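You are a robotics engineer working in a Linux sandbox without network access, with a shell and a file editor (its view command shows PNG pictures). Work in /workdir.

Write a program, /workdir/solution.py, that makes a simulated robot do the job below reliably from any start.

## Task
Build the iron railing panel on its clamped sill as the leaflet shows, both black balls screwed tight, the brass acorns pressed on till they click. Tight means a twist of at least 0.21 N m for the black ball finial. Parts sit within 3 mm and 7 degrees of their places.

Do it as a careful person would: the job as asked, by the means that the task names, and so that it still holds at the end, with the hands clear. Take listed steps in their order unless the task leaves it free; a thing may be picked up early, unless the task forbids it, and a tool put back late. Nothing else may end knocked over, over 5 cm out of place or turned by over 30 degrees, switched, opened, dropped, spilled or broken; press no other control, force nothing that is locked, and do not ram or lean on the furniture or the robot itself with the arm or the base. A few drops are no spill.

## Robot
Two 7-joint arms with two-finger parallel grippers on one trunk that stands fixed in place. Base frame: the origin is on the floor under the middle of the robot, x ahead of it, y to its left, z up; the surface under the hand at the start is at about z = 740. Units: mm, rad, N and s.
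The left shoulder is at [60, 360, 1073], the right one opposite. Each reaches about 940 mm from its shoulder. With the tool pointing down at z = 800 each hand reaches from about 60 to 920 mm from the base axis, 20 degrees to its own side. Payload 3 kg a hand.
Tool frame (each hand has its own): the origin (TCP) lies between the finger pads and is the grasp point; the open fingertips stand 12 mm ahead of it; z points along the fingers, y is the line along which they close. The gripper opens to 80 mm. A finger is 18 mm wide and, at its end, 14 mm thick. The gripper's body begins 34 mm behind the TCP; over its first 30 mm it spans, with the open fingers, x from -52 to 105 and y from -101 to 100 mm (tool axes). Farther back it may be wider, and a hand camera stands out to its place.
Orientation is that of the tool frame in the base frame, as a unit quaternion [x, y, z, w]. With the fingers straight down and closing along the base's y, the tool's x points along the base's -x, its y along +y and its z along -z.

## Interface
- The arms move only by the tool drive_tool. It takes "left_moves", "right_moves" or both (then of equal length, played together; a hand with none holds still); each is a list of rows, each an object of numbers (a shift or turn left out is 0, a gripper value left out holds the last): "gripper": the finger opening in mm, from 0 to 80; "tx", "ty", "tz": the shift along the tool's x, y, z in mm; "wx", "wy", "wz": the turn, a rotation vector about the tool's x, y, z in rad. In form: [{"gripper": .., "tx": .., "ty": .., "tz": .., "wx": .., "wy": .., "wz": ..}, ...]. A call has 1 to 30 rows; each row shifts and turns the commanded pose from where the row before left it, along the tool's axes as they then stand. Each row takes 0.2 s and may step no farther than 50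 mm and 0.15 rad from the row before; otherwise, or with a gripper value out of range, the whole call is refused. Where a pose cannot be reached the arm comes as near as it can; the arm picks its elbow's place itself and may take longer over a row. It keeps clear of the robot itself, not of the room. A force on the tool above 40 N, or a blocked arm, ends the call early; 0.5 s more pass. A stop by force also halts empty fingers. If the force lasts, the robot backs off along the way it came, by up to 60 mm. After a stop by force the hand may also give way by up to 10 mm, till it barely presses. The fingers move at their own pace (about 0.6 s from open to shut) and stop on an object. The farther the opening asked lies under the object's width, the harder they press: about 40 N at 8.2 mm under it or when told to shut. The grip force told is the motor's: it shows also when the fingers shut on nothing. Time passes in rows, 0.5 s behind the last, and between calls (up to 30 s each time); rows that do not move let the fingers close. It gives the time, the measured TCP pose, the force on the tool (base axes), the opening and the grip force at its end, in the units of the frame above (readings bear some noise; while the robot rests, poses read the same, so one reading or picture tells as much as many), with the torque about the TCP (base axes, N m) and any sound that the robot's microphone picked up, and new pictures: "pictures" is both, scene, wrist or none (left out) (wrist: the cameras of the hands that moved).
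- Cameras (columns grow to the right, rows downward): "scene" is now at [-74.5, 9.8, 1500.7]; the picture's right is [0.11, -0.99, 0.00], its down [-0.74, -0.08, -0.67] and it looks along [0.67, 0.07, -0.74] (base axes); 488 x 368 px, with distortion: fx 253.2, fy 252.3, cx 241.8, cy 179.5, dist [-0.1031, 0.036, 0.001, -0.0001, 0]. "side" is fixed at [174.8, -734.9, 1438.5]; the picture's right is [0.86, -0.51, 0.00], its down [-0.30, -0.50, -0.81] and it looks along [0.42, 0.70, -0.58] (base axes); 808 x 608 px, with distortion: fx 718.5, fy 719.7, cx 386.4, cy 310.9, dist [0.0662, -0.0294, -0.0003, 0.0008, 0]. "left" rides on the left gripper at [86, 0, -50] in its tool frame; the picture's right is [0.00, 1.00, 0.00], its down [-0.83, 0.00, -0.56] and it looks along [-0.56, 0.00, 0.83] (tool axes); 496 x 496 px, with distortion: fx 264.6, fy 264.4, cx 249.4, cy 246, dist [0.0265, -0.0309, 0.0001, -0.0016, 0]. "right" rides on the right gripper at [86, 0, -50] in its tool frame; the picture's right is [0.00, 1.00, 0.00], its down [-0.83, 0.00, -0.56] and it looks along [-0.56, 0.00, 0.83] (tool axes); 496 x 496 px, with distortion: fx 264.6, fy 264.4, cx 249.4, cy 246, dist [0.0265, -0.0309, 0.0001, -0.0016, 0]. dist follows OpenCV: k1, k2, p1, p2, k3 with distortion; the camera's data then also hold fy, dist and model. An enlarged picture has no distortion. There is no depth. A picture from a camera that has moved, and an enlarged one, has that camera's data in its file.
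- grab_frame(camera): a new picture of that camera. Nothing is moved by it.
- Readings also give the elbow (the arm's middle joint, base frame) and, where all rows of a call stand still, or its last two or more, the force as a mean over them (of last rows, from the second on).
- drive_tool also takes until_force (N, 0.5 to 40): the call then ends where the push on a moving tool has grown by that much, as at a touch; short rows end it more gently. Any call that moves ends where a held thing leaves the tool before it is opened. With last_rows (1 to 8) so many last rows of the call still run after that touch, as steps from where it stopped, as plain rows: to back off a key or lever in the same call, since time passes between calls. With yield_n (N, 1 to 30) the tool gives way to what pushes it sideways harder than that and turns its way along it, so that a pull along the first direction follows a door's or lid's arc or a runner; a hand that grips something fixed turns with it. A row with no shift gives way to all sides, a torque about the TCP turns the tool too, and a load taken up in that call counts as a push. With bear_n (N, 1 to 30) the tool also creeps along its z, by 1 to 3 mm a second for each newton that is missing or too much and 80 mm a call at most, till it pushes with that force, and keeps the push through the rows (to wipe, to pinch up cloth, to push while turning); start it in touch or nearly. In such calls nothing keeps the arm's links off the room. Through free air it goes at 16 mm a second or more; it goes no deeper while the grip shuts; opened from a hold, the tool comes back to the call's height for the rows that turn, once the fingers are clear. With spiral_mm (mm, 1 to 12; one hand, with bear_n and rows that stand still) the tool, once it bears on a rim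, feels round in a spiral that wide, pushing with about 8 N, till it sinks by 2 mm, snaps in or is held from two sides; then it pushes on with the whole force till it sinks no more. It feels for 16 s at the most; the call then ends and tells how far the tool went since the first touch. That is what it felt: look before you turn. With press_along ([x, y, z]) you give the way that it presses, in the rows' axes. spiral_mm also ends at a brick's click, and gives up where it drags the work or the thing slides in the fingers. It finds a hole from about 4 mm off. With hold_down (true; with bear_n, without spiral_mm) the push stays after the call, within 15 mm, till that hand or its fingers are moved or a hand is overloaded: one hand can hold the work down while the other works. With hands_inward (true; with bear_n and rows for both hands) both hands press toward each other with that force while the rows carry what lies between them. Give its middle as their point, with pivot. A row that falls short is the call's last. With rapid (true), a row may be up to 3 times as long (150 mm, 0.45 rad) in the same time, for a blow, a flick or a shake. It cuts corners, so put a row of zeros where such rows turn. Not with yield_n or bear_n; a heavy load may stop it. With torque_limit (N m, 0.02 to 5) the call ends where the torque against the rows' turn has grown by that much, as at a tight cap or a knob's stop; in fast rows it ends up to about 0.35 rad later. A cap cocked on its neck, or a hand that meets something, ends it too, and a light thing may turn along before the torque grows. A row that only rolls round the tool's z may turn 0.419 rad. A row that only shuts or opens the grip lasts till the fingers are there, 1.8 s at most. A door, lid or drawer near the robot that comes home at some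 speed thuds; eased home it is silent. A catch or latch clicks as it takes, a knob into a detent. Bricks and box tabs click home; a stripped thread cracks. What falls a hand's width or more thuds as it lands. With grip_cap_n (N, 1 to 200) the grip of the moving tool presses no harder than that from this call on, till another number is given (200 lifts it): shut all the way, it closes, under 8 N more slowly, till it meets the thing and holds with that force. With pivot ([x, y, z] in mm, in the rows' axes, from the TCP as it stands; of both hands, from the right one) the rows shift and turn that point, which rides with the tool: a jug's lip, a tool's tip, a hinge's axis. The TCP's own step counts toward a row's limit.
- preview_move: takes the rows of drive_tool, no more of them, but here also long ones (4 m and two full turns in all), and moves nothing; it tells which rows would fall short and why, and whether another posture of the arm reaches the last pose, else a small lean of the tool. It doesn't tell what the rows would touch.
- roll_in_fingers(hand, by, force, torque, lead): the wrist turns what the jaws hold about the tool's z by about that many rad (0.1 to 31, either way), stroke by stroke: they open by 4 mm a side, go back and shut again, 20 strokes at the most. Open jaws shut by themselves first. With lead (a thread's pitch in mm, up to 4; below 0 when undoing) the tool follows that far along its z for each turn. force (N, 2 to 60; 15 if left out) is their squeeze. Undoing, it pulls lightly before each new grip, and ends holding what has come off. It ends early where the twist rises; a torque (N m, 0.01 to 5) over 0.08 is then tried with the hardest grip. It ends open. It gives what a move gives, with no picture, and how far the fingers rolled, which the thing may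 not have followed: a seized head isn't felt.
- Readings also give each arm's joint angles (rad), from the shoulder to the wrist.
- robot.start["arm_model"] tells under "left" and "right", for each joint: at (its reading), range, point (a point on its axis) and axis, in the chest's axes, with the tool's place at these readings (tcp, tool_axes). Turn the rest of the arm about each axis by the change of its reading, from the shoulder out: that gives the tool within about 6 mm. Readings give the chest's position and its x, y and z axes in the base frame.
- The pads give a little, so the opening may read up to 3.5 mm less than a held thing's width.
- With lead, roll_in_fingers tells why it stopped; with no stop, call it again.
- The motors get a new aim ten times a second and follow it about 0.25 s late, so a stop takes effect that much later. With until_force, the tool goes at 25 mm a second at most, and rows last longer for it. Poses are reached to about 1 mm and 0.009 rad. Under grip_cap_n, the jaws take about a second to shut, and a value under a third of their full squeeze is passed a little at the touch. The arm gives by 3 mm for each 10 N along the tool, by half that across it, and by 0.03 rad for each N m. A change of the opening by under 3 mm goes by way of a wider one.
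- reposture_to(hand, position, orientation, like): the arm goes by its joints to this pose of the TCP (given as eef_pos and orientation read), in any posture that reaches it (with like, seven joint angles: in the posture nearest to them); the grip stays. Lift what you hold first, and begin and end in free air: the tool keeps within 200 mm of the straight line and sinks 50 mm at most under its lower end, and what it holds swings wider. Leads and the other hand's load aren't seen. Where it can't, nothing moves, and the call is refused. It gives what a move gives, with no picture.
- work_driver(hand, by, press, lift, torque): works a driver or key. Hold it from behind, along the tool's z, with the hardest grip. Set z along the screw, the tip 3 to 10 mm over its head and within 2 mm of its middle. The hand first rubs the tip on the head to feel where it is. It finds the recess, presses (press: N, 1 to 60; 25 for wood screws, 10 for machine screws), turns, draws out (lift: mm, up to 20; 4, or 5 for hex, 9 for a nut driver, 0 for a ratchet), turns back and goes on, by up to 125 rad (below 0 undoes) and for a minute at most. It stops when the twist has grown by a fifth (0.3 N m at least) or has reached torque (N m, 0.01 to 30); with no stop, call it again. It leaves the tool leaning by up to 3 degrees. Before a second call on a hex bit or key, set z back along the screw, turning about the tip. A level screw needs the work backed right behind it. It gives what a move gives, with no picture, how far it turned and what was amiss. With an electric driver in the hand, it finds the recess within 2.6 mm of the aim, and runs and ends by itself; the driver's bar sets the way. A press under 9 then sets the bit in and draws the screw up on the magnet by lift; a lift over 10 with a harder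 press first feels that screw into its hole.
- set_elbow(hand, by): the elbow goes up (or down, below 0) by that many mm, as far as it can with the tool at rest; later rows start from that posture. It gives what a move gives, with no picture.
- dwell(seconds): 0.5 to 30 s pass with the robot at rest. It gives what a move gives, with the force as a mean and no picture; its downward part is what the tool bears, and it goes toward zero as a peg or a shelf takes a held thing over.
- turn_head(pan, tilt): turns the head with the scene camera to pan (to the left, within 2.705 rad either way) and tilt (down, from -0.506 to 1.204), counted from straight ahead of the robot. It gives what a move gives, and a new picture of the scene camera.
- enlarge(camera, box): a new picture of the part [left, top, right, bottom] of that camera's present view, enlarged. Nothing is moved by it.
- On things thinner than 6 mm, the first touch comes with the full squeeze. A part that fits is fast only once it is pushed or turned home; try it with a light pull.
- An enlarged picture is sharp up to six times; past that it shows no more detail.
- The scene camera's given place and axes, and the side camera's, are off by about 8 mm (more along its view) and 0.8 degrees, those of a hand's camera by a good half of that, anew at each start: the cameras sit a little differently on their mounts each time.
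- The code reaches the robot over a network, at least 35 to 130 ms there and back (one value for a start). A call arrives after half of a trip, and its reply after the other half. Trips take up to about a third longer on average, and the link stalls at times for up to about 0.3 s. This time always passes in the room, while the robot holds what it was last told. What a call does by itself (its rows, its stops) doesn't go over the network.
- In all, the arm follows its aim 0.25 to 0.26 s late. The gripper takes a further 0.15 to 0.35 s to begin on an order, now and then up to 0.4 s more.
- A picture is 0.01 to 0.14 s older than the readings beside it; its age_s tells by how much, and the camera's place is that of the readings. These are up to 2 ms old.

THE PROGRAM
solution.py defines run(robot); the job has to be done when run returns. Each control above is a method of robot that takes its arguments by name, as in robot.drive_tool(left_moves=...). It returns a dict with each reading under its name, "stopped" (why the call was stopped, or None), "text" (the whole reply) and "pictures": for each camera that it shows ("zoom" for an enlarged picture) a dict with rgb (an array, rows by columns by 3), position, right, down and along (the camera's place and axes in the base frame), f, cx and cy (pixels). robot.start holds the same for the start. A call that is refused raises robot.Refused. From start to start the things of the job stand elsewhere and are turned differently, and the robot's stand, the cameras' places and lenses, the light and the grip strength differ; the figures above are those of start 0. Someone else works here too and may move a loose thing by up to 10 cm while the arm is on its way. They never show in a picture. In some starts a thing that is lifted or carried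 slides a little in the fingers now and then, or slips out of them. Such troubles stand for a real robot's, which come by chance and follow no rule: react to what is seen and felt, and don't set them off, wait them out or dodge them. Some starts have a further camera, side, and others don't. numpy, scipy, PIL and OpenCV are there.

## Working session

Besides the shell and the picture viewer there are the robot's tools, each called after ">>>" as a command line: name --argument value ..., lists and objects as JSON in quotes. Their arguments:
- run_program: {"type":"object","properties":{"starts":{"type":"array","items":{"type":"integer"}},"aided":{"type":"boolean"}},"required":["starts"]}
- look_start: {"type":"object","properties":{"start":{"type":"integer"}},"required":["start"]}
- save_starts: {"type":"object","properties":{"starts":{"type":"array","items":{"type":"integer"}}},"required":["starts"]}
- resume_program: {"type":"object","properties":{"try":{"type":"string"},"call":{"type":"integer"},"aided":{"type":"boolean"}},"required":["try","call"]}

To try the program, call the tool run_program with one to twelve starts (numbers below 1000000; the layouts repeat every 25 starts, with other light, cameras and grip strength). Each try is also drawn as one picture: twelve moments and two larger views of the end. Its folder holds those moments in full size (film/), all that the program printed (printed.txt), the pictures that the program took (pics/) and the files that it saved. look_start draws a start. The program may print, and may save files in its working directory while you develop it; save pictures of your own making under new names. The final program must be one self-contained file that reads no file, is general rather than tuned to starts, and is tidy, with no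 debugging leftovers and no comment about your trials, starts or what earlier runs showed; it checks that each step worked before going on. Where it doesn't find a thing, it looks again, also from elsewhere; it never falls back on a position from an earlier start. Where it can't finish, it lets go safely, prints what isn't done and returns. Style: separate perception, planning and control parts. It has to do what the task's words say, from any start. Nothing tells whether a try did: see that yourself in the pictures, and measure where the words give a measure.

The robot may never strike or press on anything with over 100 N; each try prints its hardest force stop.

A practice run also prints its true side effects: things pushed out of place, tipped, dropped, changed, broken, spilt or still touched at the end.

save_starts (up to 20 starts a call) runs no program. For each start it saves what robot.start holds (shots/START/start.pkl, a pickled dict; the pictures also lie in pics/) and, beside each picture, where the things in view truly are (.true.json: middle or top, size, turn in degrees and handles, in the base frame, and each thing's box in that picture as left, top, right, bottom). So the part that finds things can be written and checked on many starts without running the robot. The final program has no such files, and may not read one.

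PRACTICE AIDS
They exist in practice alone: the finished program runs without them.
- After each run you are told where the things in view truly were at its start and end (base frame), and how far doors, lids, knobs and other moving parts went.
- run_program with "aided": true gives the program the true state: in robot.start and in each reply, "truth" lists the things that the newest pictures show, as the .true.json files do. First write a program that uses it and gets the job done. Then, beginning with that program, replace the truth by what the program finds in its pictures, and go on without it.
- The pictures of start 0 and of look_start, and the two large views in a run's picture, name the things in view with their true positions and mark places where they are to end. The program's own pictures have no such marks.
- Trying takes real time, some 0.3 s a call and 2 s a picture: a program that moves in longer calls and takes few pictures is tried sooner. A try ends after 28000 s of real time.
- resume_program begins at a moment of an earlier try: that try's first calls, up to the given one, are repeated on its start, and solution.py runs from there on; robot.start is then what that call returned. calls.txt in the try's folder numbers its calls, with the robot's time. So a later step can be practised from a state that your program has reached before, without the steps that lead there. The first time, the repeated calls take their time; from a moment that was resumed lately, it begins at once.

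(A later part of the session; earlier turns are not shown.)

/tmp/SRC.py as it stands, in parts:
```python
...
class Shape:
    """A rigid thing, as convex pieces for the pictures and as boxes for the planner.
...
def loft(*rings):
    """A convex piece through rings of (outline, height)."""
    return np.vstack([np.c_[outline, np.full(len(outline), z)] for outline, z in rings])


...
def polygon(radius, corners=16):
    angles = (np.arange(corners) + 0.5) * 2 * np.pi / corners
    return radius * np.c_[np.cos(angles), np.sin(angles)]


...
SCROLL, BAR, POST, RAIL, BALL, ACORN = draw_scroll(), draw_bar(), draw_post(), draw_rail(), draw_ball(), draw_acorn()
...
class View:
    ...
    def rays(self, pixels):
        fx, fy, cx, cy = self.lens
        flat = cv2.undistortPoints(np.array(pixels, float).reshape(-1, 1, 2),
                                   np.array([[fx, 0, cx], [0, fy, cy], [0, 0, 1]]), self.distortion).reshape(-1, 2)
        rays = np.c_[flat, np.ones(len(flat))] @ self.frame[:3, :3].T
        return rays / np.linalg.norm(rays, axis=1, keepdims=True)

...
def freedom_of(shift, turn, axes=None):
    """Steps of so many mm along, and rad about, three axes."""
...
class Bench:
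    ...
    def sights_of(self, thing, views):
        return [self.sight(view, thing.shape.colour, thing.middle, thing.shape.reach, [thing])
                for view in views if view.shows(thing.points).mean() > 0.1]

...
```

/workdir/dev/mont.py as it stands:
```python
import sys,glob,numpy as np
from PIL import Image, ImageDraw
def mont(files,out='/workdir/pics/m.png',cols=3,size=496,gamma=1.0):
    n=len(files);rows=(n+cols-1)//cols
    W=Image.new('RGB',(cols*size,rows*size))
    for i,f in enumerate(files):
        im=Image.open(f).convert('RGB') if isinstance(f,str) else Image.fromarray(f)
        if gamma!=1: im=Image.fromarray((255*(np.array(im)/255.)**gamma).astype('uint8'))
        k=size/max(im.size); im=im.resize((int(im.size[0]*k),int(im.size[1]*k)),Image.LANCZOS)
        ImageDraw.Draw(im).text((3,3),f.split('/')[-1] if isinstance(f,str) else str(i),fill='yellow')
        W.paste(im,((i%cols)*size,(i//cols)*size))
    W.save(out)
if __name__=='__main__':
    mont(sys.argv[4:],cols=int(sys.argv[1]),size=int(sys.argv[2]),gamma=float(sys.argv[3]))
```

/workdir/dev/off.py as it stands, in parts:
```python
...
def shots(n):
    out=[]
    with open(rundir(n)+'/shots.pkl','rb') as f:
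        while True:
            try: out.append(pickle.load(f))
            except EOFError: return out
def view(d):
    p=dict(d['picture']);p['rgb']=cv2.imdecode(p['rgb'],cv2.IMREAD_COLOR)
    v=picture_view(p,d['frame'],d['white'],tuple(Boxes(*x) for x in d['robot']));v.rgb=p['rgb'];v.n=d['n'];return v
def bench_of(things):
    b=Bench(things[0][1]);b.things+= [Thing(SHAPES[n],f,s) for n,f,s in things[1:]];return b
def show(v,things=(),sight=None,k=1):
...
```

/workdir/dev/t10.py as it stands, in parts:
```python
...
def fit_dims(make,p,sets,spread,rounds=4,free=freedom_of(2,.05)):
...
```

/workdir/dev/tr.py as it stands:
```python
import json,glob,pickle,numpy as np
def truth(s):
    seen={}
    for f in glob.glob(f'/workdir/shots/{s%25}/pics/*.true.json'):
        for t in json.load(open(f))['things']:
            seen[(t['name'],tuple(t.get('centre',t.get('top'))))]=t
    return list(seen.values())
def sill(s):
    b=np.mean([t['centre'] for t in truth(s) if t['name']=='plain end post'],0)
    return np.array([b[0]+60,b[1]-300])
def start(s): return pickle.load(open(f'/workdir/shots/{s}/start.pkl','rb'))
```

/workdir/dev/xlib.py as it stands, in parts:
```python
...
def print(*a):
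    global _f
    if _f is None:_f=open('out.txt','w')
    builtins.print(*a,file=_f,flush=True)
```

View /workdir/pics/m.png

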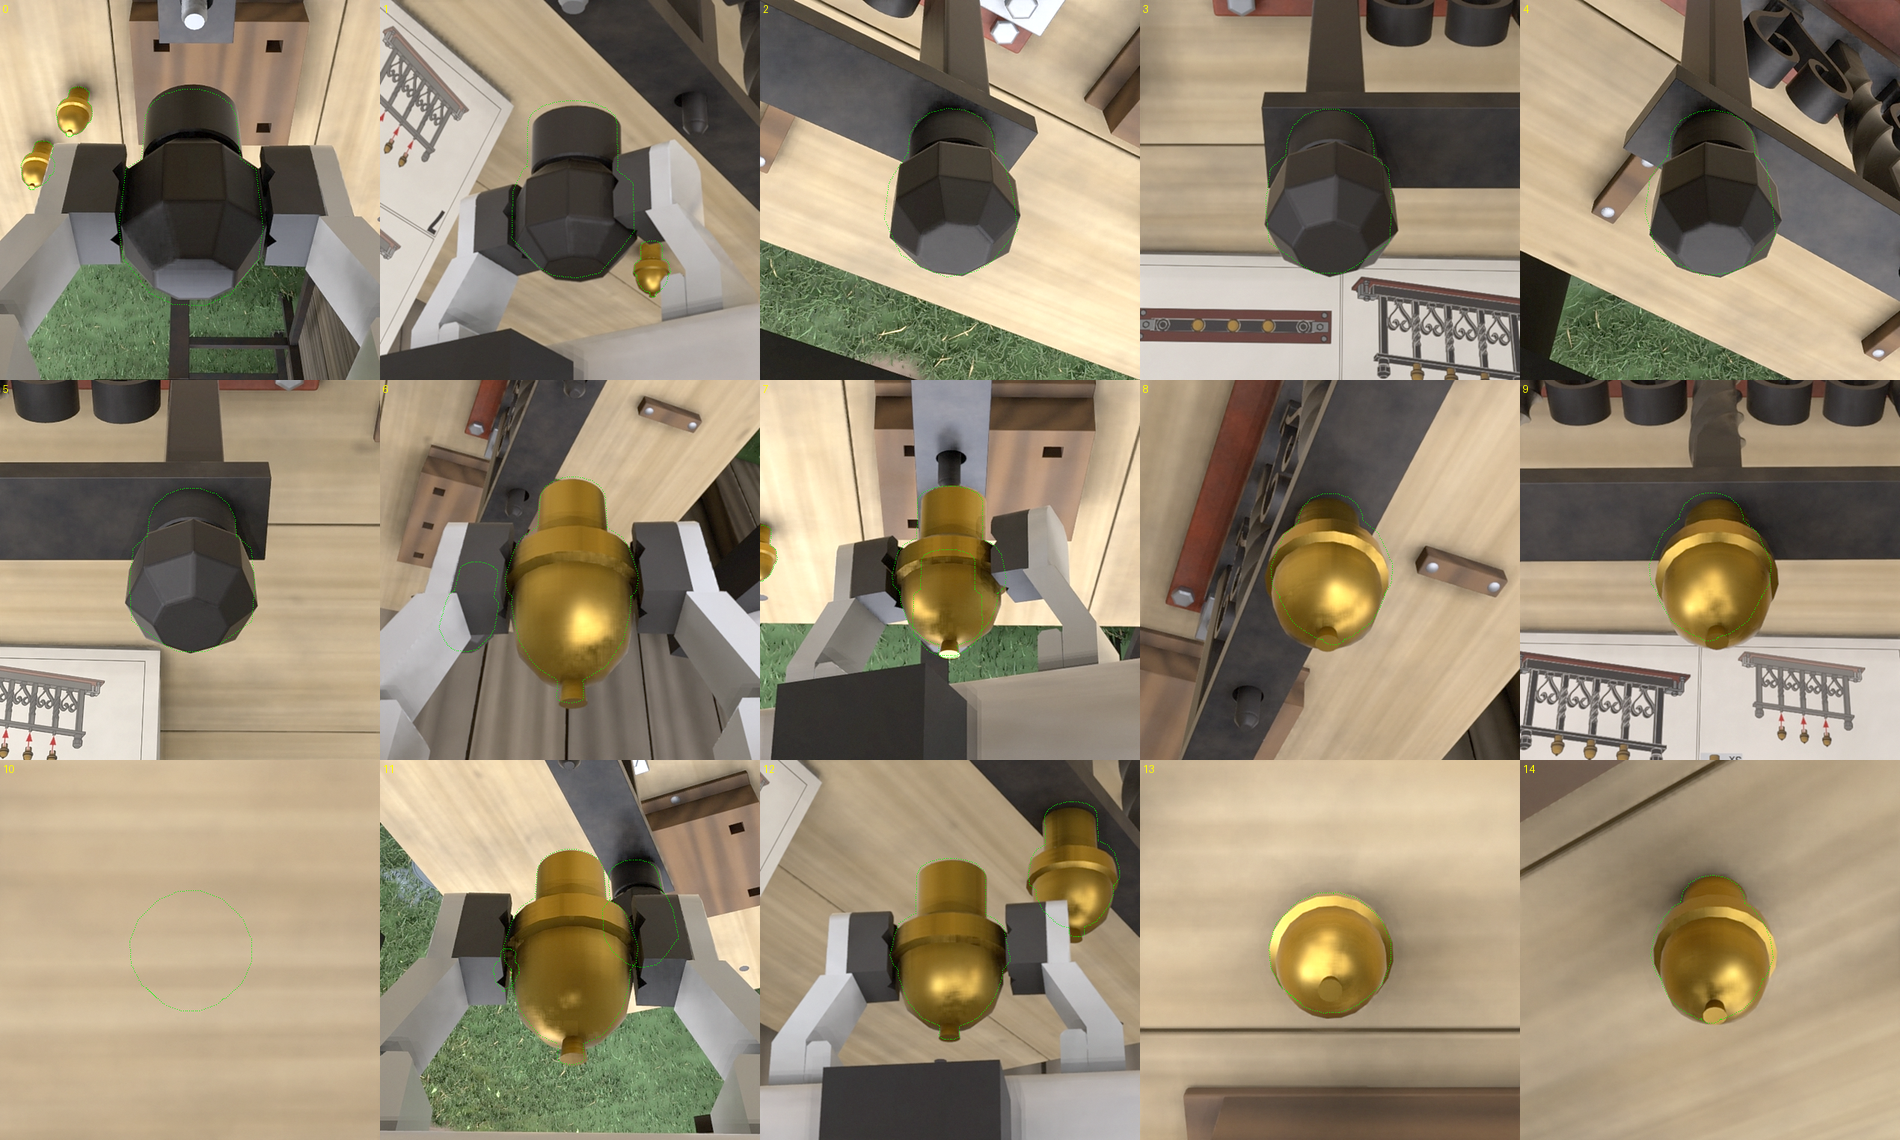

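```bash
cd /workdir; cat dev/t10.py; head -3 runs/014_start4/calls.txt; grep -n "roll_in" runs/014_start4/calls.txt | cut -c1-120; sed -n '/^66[0-9]/,/^705/p' runs/014_start4/trace.txt | cut -c1-170 | grep -v "dwell\|enlarge"; cat > dev/t24.py <<'E'
from off import *
import sys
S=shots((14,4));ims=[]
for n in (25,26,28,32,34,35):
    v=view(S[n]);b=bench_of(S[n]['things'])
    ims.append(show(v,[t for t in b.things if t.shape in (BALL,ACORN)],k=1))
mont(ims,cols=3,size=500)
E
cd dev; python3 t24.py
```

```text
from off import *
key=(9,18);S=shots(key)
STRAP=np.array([(1.7, 8.5), (2.9, 15), (5.0, 20), (8.1, 25), (12, 30), (16, 35), (19.6, 40), (22.4, 45),
                      (24.1, 50), (24.5, 54.5), (23.9, 59), (21.5, 64), (17.8, 67.5), (12.8, 68.9), (8.3, 67.6),
                      (5.1, 64), (4.1, 59), (5.1, 54.5), (7.5, 51.7), (10.5, 50.9), (13.1, 52.5)])
def make(p):
    depth,th,cx,cy,ch,tw,tl,tip,cl=p[:9]
    way = np.gradient(STRAP, axis=0);n=way[:, ::-1] * (1, -1) / np.linalg.norm(way, axis=1, keepdims=True)
    strap=STRAP+n*np.interp(np.arange(21),np.linspace(0,20,11),p[9:20])[:,None]
    strap[-1]+=unit(way[-1])*p[20]
    way = np.gradient(strap, axis=0)
    across = way[:, ::-1] * (1, -1) / np.linalg.norm(way, axis=1, keepdims=True) * th/2
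    pieces = [loft((oblong(tip), -tl), (oblong(tw), cl - tl), (oblong(tw), 0)), slab(cx, cy, 0, ch)]
    for side, k in itertools.product((-1, 1), range(len(strap) - 1)):
        quad = np.vstack([strap[k:k + 2] + across[k:k + 2], strap[k:k + 2] - across[k:k + 2]]) * (side, 1)
        pieces.append(np.vstack([np.c_[np.full(4, x), quad] for x in (-depth/2, depth/2)]))
    s=Shape('scroll','iron',pieces,SCROLL.boxes,SCROLL.middle,np.pi);s.strap=strap;return s
def fit_dims(make,p,sets,spread,rounds=4,free=freedom_of(2,.05)):
    p=np.array(p,float);p0=p.copy()
    for it in range(rounds):
        sh=make(p);J=[];R=[]
        for n,st in enumerate(sets):
            f=fit_outline(sh,st[0],st[1],free,2.0);st[0]=f.frame
            print('  match %.2f'%f.match,apply(f.frame,sh.middle))
            for s in st[1]:
                pts,nor=s.outline(sh,f.frame);v=s.view;px=v.project(apply(f.frame,pts));sc=v.scale(apply(f.frame,sh.middle))
                off,_=find_edges(s,sh.colour,px,nor,int(2.2*sc));ok=np.isfinite(off);pts,nor,px,off=pts[ok],nor[ok],px[ok],off[ok]
                # express each point by the two ends of its edge
                A=[];B=[];base=0
                for pc in sh.pieces:
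                    i,j=np.triu_indices(len(pc),1);A+=list(i+base);B+=list(j+base);base+=len(pc)
                P=np.vstack(sh.pieces);A=np.array(A);B=np.array(B);d=P[B]-P[A]
                t=np.clip(((pts[:,None]-P[A])*d).sum(2)/np.maximum((d*d).sum(1),1e-9),0,1)
                e=np.linalg.norm(P[A]+t[...,None]*d-pts[:,None],axis=2).argmin(1);t=t[np.arange(len(e)),e]
                j=np.zeros((len(pts),len(p)+6*len(sets)))
                for k in range(len(p)):
                    q=p.copy();q[k]+=.05;Q=np.vstack(make(q).pieces)
                    j[:,k]=((v.project(apply(f.frame,Q[A[e]]+t[:,None]*(Q[B[e]]-Q[A[e]])))-px)*nor).sum(1)/.05/sc
                c=apply(f.frame,sh.middle)
                for k in range(6):
                    stp=free[:,k]*1e-2;g=shifted(turned_about(f.frame,c,stp[3:]),stp[:3])
                    j[:,len(p)+6*n+k]=((v.project(apply(g,pts))-px)*nor).sum(1)/1e-2/sc
                J.append(j);R.append(off/sc)
        J=np.vstack(J);R=np.concatenate(R);w=1/(1+(R/(1.2 if it<2 else .5))**2)**1.5/.3**2/4
        pr=np.r_[1/np.array(spread,float)**2,np.ones(6*len(sets))]
        x=np.linalg.solve(J.T@(w[:,None]*J)+np.diag(pr),J.T@(w*R)-pr*np.r_[p-p0,np.zeros(6*len(sets))])
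        p+=x[:len(p)];print(it,np.median(abs(R)),p)
    return p
if __name__=='__main__':
  sets=[]
  for ns,near in (((26,27,28,29),(-81,-454)),((32,33,34,35),(100,-119))):
    b=bench_of(S[ns[-1]]['things']);V=[view(S[k]) for k in ns]
    p=min([t for t in b.things if t.shape is SCROLL],key=lambda t:np.linalg.norm(b.local(t.middle)[:2]-near))
    sets.append([p.frame,b.sights_of(p,V)])
  p=fit_dims(make,[14,3.2,15.5,15.5,9,9.8,21.5,5.5,2.5]+[0]*12,sets,[2]*9+[1]*12,5)
  print(make(p).strap.round(1).tolist())
  for st in sets: print(st[0])
1 1.2 s drive_tool
2 2.2 s drive_tool
3 4.5 s reposture_to
594:594 1037.2 s roll_in_fingers
595:595 1100.3 s roll_in_fingers
596:596 1148.3 s roll_in_fingers
597:597 1163.0 s roll_in_fingers
637:637 1285.1 s roll_in_fingers
638:638 1348.1 s roll_in_fingers
639:639 1386.2 s roll_in_fingers
640:640 1416.0 s roll_in_fingers
660 1342/1.7 1447.7 reposture_to {'hand': 'right'} [[473.1, -446.5, 835.2], [0.3, -0.6, 0.4], 79.4, 0.0]
661 1344/1.4 1449.9 reposture_to {'hand': 'right'} [[472.9, -445.7, 835.7], [0.5, 0.3, 0.6], 79.4, 0.0]
664 1351/2.2 1455.7 reposture_to {'hand': 'right'} [[473.5, -448.2, 823.3], [0.0, -0.2, -0.7], 79.4, 0.1]
667 1354/1.2 1458.2 drive_tool {'right_moves': [{'gripper': 42.5}]} [[473.1, -448.1, 823.5], [-0.2, 0.1, 0.2], 42.4, 0.0]
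668 1355/0.7 1459.0 drive_tool {'right_moves': [{'tx': -0.023, 'ty': 0.066, 'wz': 0.003}]} [[473.0, -448.1, 823.5], [0.5, 0.6, -0.4], 42.4, 0.1]
669 1358/2.6 1462.0 drive_tool {'right_moves': 12, 'until_force': 5.0} [[473.7, -448.7, 762.7], [-0.3, -0.2, 0.5], 42.4, 0.1]
670 1360/1.8 1463.7 drive_tool {'right_moves': [{'gripper': 0.0}]} [[473.7, -448.7, 762.8], [0.8, 0.2, -0.1], 27.8, 35.7]
671 1361/1.5 1465.2 drive_tool {'right_moves': 5} [[474.1, -447.9, 823.5], [-0.2, -1.1, -1.5], 27.8, 35.9]
672 1364/2.4 1468.1 reposture_to {'hand': 'left'} [[329.6, 345.4, 1130.5], [-0.9, 0.1, 0.1], 79.8, 0.1]
673 1366/1.7 1469.7 reposture_to {'hand': 'right'} [[473.4, -448.0, 994.6], [-0.2, -0.4, -1.3], 27.8, 35.9]
674 1369/3.3 1472.5 reposture_to {'hand': 'right'} [[558.9, -295.3, 1011.1], [0.1, 0.1, -1.3], 27.8, 36.0]
675 1372/2.6 1475.2 reposture_to {'hand': 'right'} [[564.7, -79.7, 994.9], [-1.3, -0.2, -0.8], 27.8, 35.9]
678 1377/3.1 1479.4 reposture_to {'hand': 'left'} [[564.5, 61.1, 1113.5], [-0.5, 0.2, 0.0], 79.8, 0.1]
681 1382/2.0 1483.0 drive_tool {'right_moves': [{'tx': 0.096, 'ty': -0.444, 'tz': 0.567, 'wx': -0.022, 'wy': -0.02, 'wz': -0.002}]} [[565.5, -79.9, 994.0], [0.2, 0.0, -1.
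682 1391/8.8 1489.9 drive_tool {'right_moves': 30, 'until_force': 5.0} ['heard: snap', "stopped in row 30 (right hand): the force on the tool changed by as much as was as
683 1397/5.5 1493.1 drive_tool {'right_moves': 13, 'until_force': 28.0} [[566.2, -78.4, 934.9], [-3.8, -2.3, 23.0], 27.8, 36.7]
684 1399/2.4 1495.1 drive_tool {'right_moves': [{'gripper': 42.5}]} [[566.1, -78.4, 934.9], [-0.1, -0.5, 0.0], 42.9, 0.1]
685 1401/1.5 1497.1 drive_tool {'right_moves': 7} [[565.6, -79.6, 995.0], [-0.5, -0.5, 1.5], 42.9, 0.0]
686 1402/1.0 1498.4 drive_tool {'right_moves': [{'gripper': 80.0}]} [[566.4, -79.9, 995.0], [-1.0, -0.3, -0.3], 79.8, 0.1]
689 1406/2.0 1502.5 reposture_to {'hand': 'left'} [[329.8, 345.1, 1129.9], [0.7, -0.5, 0.5], 79.8, 0.2]
690 1407/1.4 1504.7 reposture_to {'hand': 'right'} [[563.9, -80.2, 1001.1], [-0.5, -0.3, -0.6], 79.8, 0.2]
691 1409/1.3 1506.8 reposture_to {'hand': 'right'} [[562.4, -79.7, 1007.3], [-0.2, 0.6, -0.5], 79.8, 0.1]
694 1413/2.0 1510.8 reposture_to {'hand': 'right'} [[453.2, -515.2, 1006.2], [0.5, 0.1, -0.9], 79.8, 0.1]
695 1414/1.5 1512.2 reposture_to {'hand': 'right'} [[452.7, -514.8, 832.9], [0.7, 0.3, 0.4], 79.8, 0.2]
698 1418/2.0 1516.8 reposture_to {'hand': 'right'} [[445.0, -515.0, 832.9], [0.3, 0.0, -0.2], 79.8, 0.0]
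699 1419/1.4 1519.5 reposture_to {'hand': 'right'} [[435.1, -517.3, 835.8], [0.9, 0.2, -0.3], 79.8, 0.2]
702 1423/1.8 1523.1 reposture_to {'hand': 'right'} [[434.2, -517.2, 834.5], [0.3, -0.1, 0.4], 79.8, 0.0]
703 1424/1.3 1525.3 reposture_to {'hand': 'right'} [[433.6, -516.3, 834.8], [0.7, 0.3, -0.9], 79.8, 0.1]
704 1426/1.6 1527.5 reposture_to {'hand': 'right'} [[432.7, -515.5, 834.8], [0.3, -0.2, 0.0], 79.8, 0.1]
705 1427/1.4 1529.9 reposture_to {'hand': 'right'} [[432.9, -513.7, 834.8], [0.1, -0.9, 0.0], 79.8, 0.0]
```

View /workdir/pics/m.png

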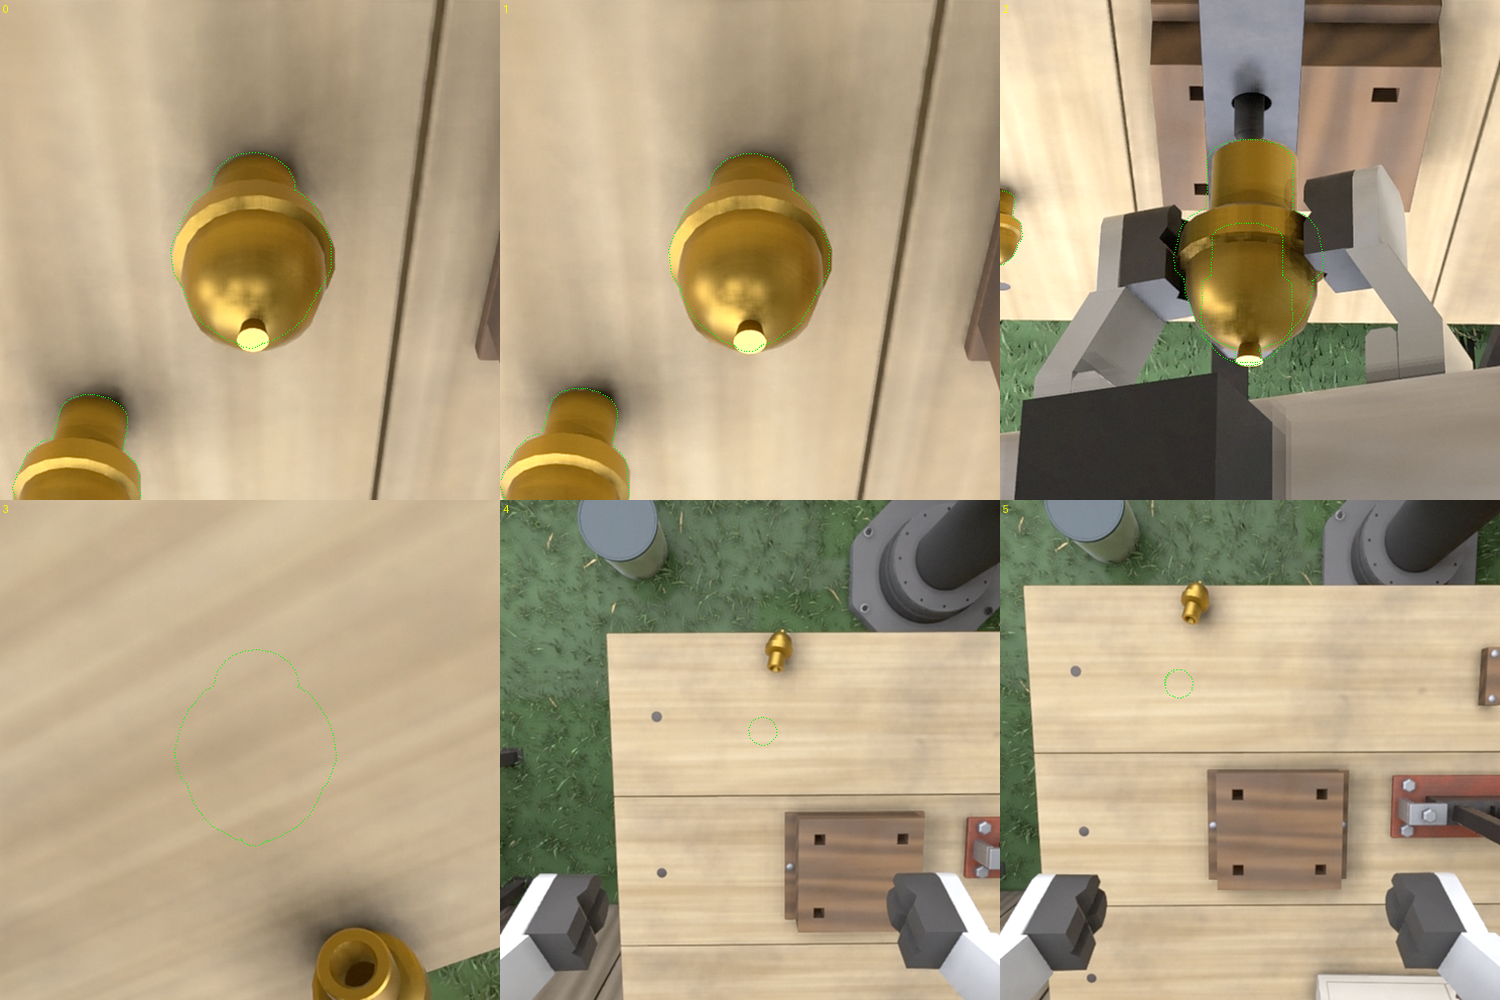

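```bash
cd /workdir/dev; cat > t25.py <<'E'
from t10 import *
import contextlib,io
S=shots((14,4))
def mk(p):
    sr,r0,z0,r1,z1,d0,d1,d2,d3,d4,t0,t1,tz=p
    rings=((sr,0),(sr,17)),((r0,z0),(r1,z1),(d0,24)),((t0,38),(t1,tz))
    dome=(d0,24),(d1,28),(d2,32.7),(d3,36.8),(d4,39.3)
    return Shape('acorn','brass',[loft(*((polygon(r),z) for r,z in ring)) for ring in (*rings,dome)],ACORN.boxes,ACORN.middle,0.)
def sets_for(shape,groups):
    sets=[]
    for ns in groups:
        b=bench_of(S[ns[-1]]['things']);V=[view(S[k]) for k in ns]
        c=V[-1].eye+V[-1].rays([[V[-1].width/2,V[-1].height/2]])[0]*140
        p=min([t for t in b.things if t.shape is shape],key=lambda t:np.linalg.norm(t.middle-c))
        sets.append([p.frame,b.sights_of(p,V)])
    return sets
sets=sets_for(ACORN,((23,24,25),(27,28),(29,30),(36,37,38),(40,41)))
p=fit_dims(mk,[8.5,13.3,16.3,14.4,22.6,12.6,12.4,11,8,3.5,2.2,2.8,42.8],sets,[1.5]*13,4,freedom_of(2,.01))
for s in sets: print(s[0][:3,3],s[0][:3,2])
def mb(p):
    sr,sh,r0,z0,r1,z1,z2,r3,z3=p
    head = loft((polygon(r0, 8), z0), (polygon(r1, 8), z1), (polygon(r1, 8), z2), (polygon(r3, 8), z3))
    return Shape('ball','iron',[loft((polygon(sr),0),(polygon(sr),sh)),head],BALL.boxes,BALL.middle,np.pi/4)
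sets=sets_for(BALL,((8,9,10),(11,12),(16,17,18),(19,20)))
p=fit_dims(mb,[11,12,9.5,12.3,14.5,17.5,30,8,37.7],sets,[1.5]*9,4,freedom_of(2,(.01,.01,.1)))
E
python3 t25.py | grep -v match; python3 t25.py | grep match | sed -n '16,20p;33,36p'
```

```text
0 0.27571829214846044 [ 8.36 13.21 16.57 14.44 22.79 12.46 12.19 11.17  8.13  3.72  1.75  2.52 42.88]
1 0.22770659288944076 [ 8.34 13.05 16.43 14.47 22.89 12.42 12.12 11.21  8.15  3.79  1.81  2.37 42.96]
2 0.22612979013113454 [ 8.34 13.16 16.58 14.47 22.94 12.76 12.15 11.2   8.15  3.66  1.68  2.36 42.88]
3 0.21980565505481928 [ 8.34 13.21 16.65 14.47 23.01 12.31 12.2  11.19  8.15  3.63  1.71  2.35 42.86]
[ 473.02 -448.1   740.54] [0.   0.01 1.  ]
[565.18 -79.93 972.68] [-0.02 -0.    1.  ]
[565.75 -78.6  912.91] [0. 0. 1.]
[799.96 293.83 740.07] [-0.  0.  1.]
[ 565.69 -153.68  971.94] [ 0.01 -0.    1.  ]
0 0.15399872545998194 [11.01 12.13 10.26 11.57 14.3  18.78 30.62  8.   37.68]
1 0.1002463486625222 [10.98 12.02 10.03 12.   14.3  19.16 30.76  7.96 37.71]
2 0.09310006817792194 [10.98 11.99  9.91 12.05 14.33 19.1  30.74  8.02 37.64]
3 0.08257896684755048 [10.97 11.97  9.78 12.12 14.34 19.12 30.75  8.06 37.62]
  match 0.73 [ 473.11 -447.86  761.84]
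  match 0.66 [564.69 -79.99 993.97]
  match 0.87 [565.81 -78.54 934.21]
  match 0.85 [799.94 293.88 761.37]
  match 0.71 [ 565.97 -153.73  993.24]
  match 0.93 [749.98 144.71 759.02]
  match 0.97 [ 565.   -228.89  978.84]
  match 0.88 [403.9  332.56 758.79]
  match 0.94 [564.95  70.9  979.12]
```

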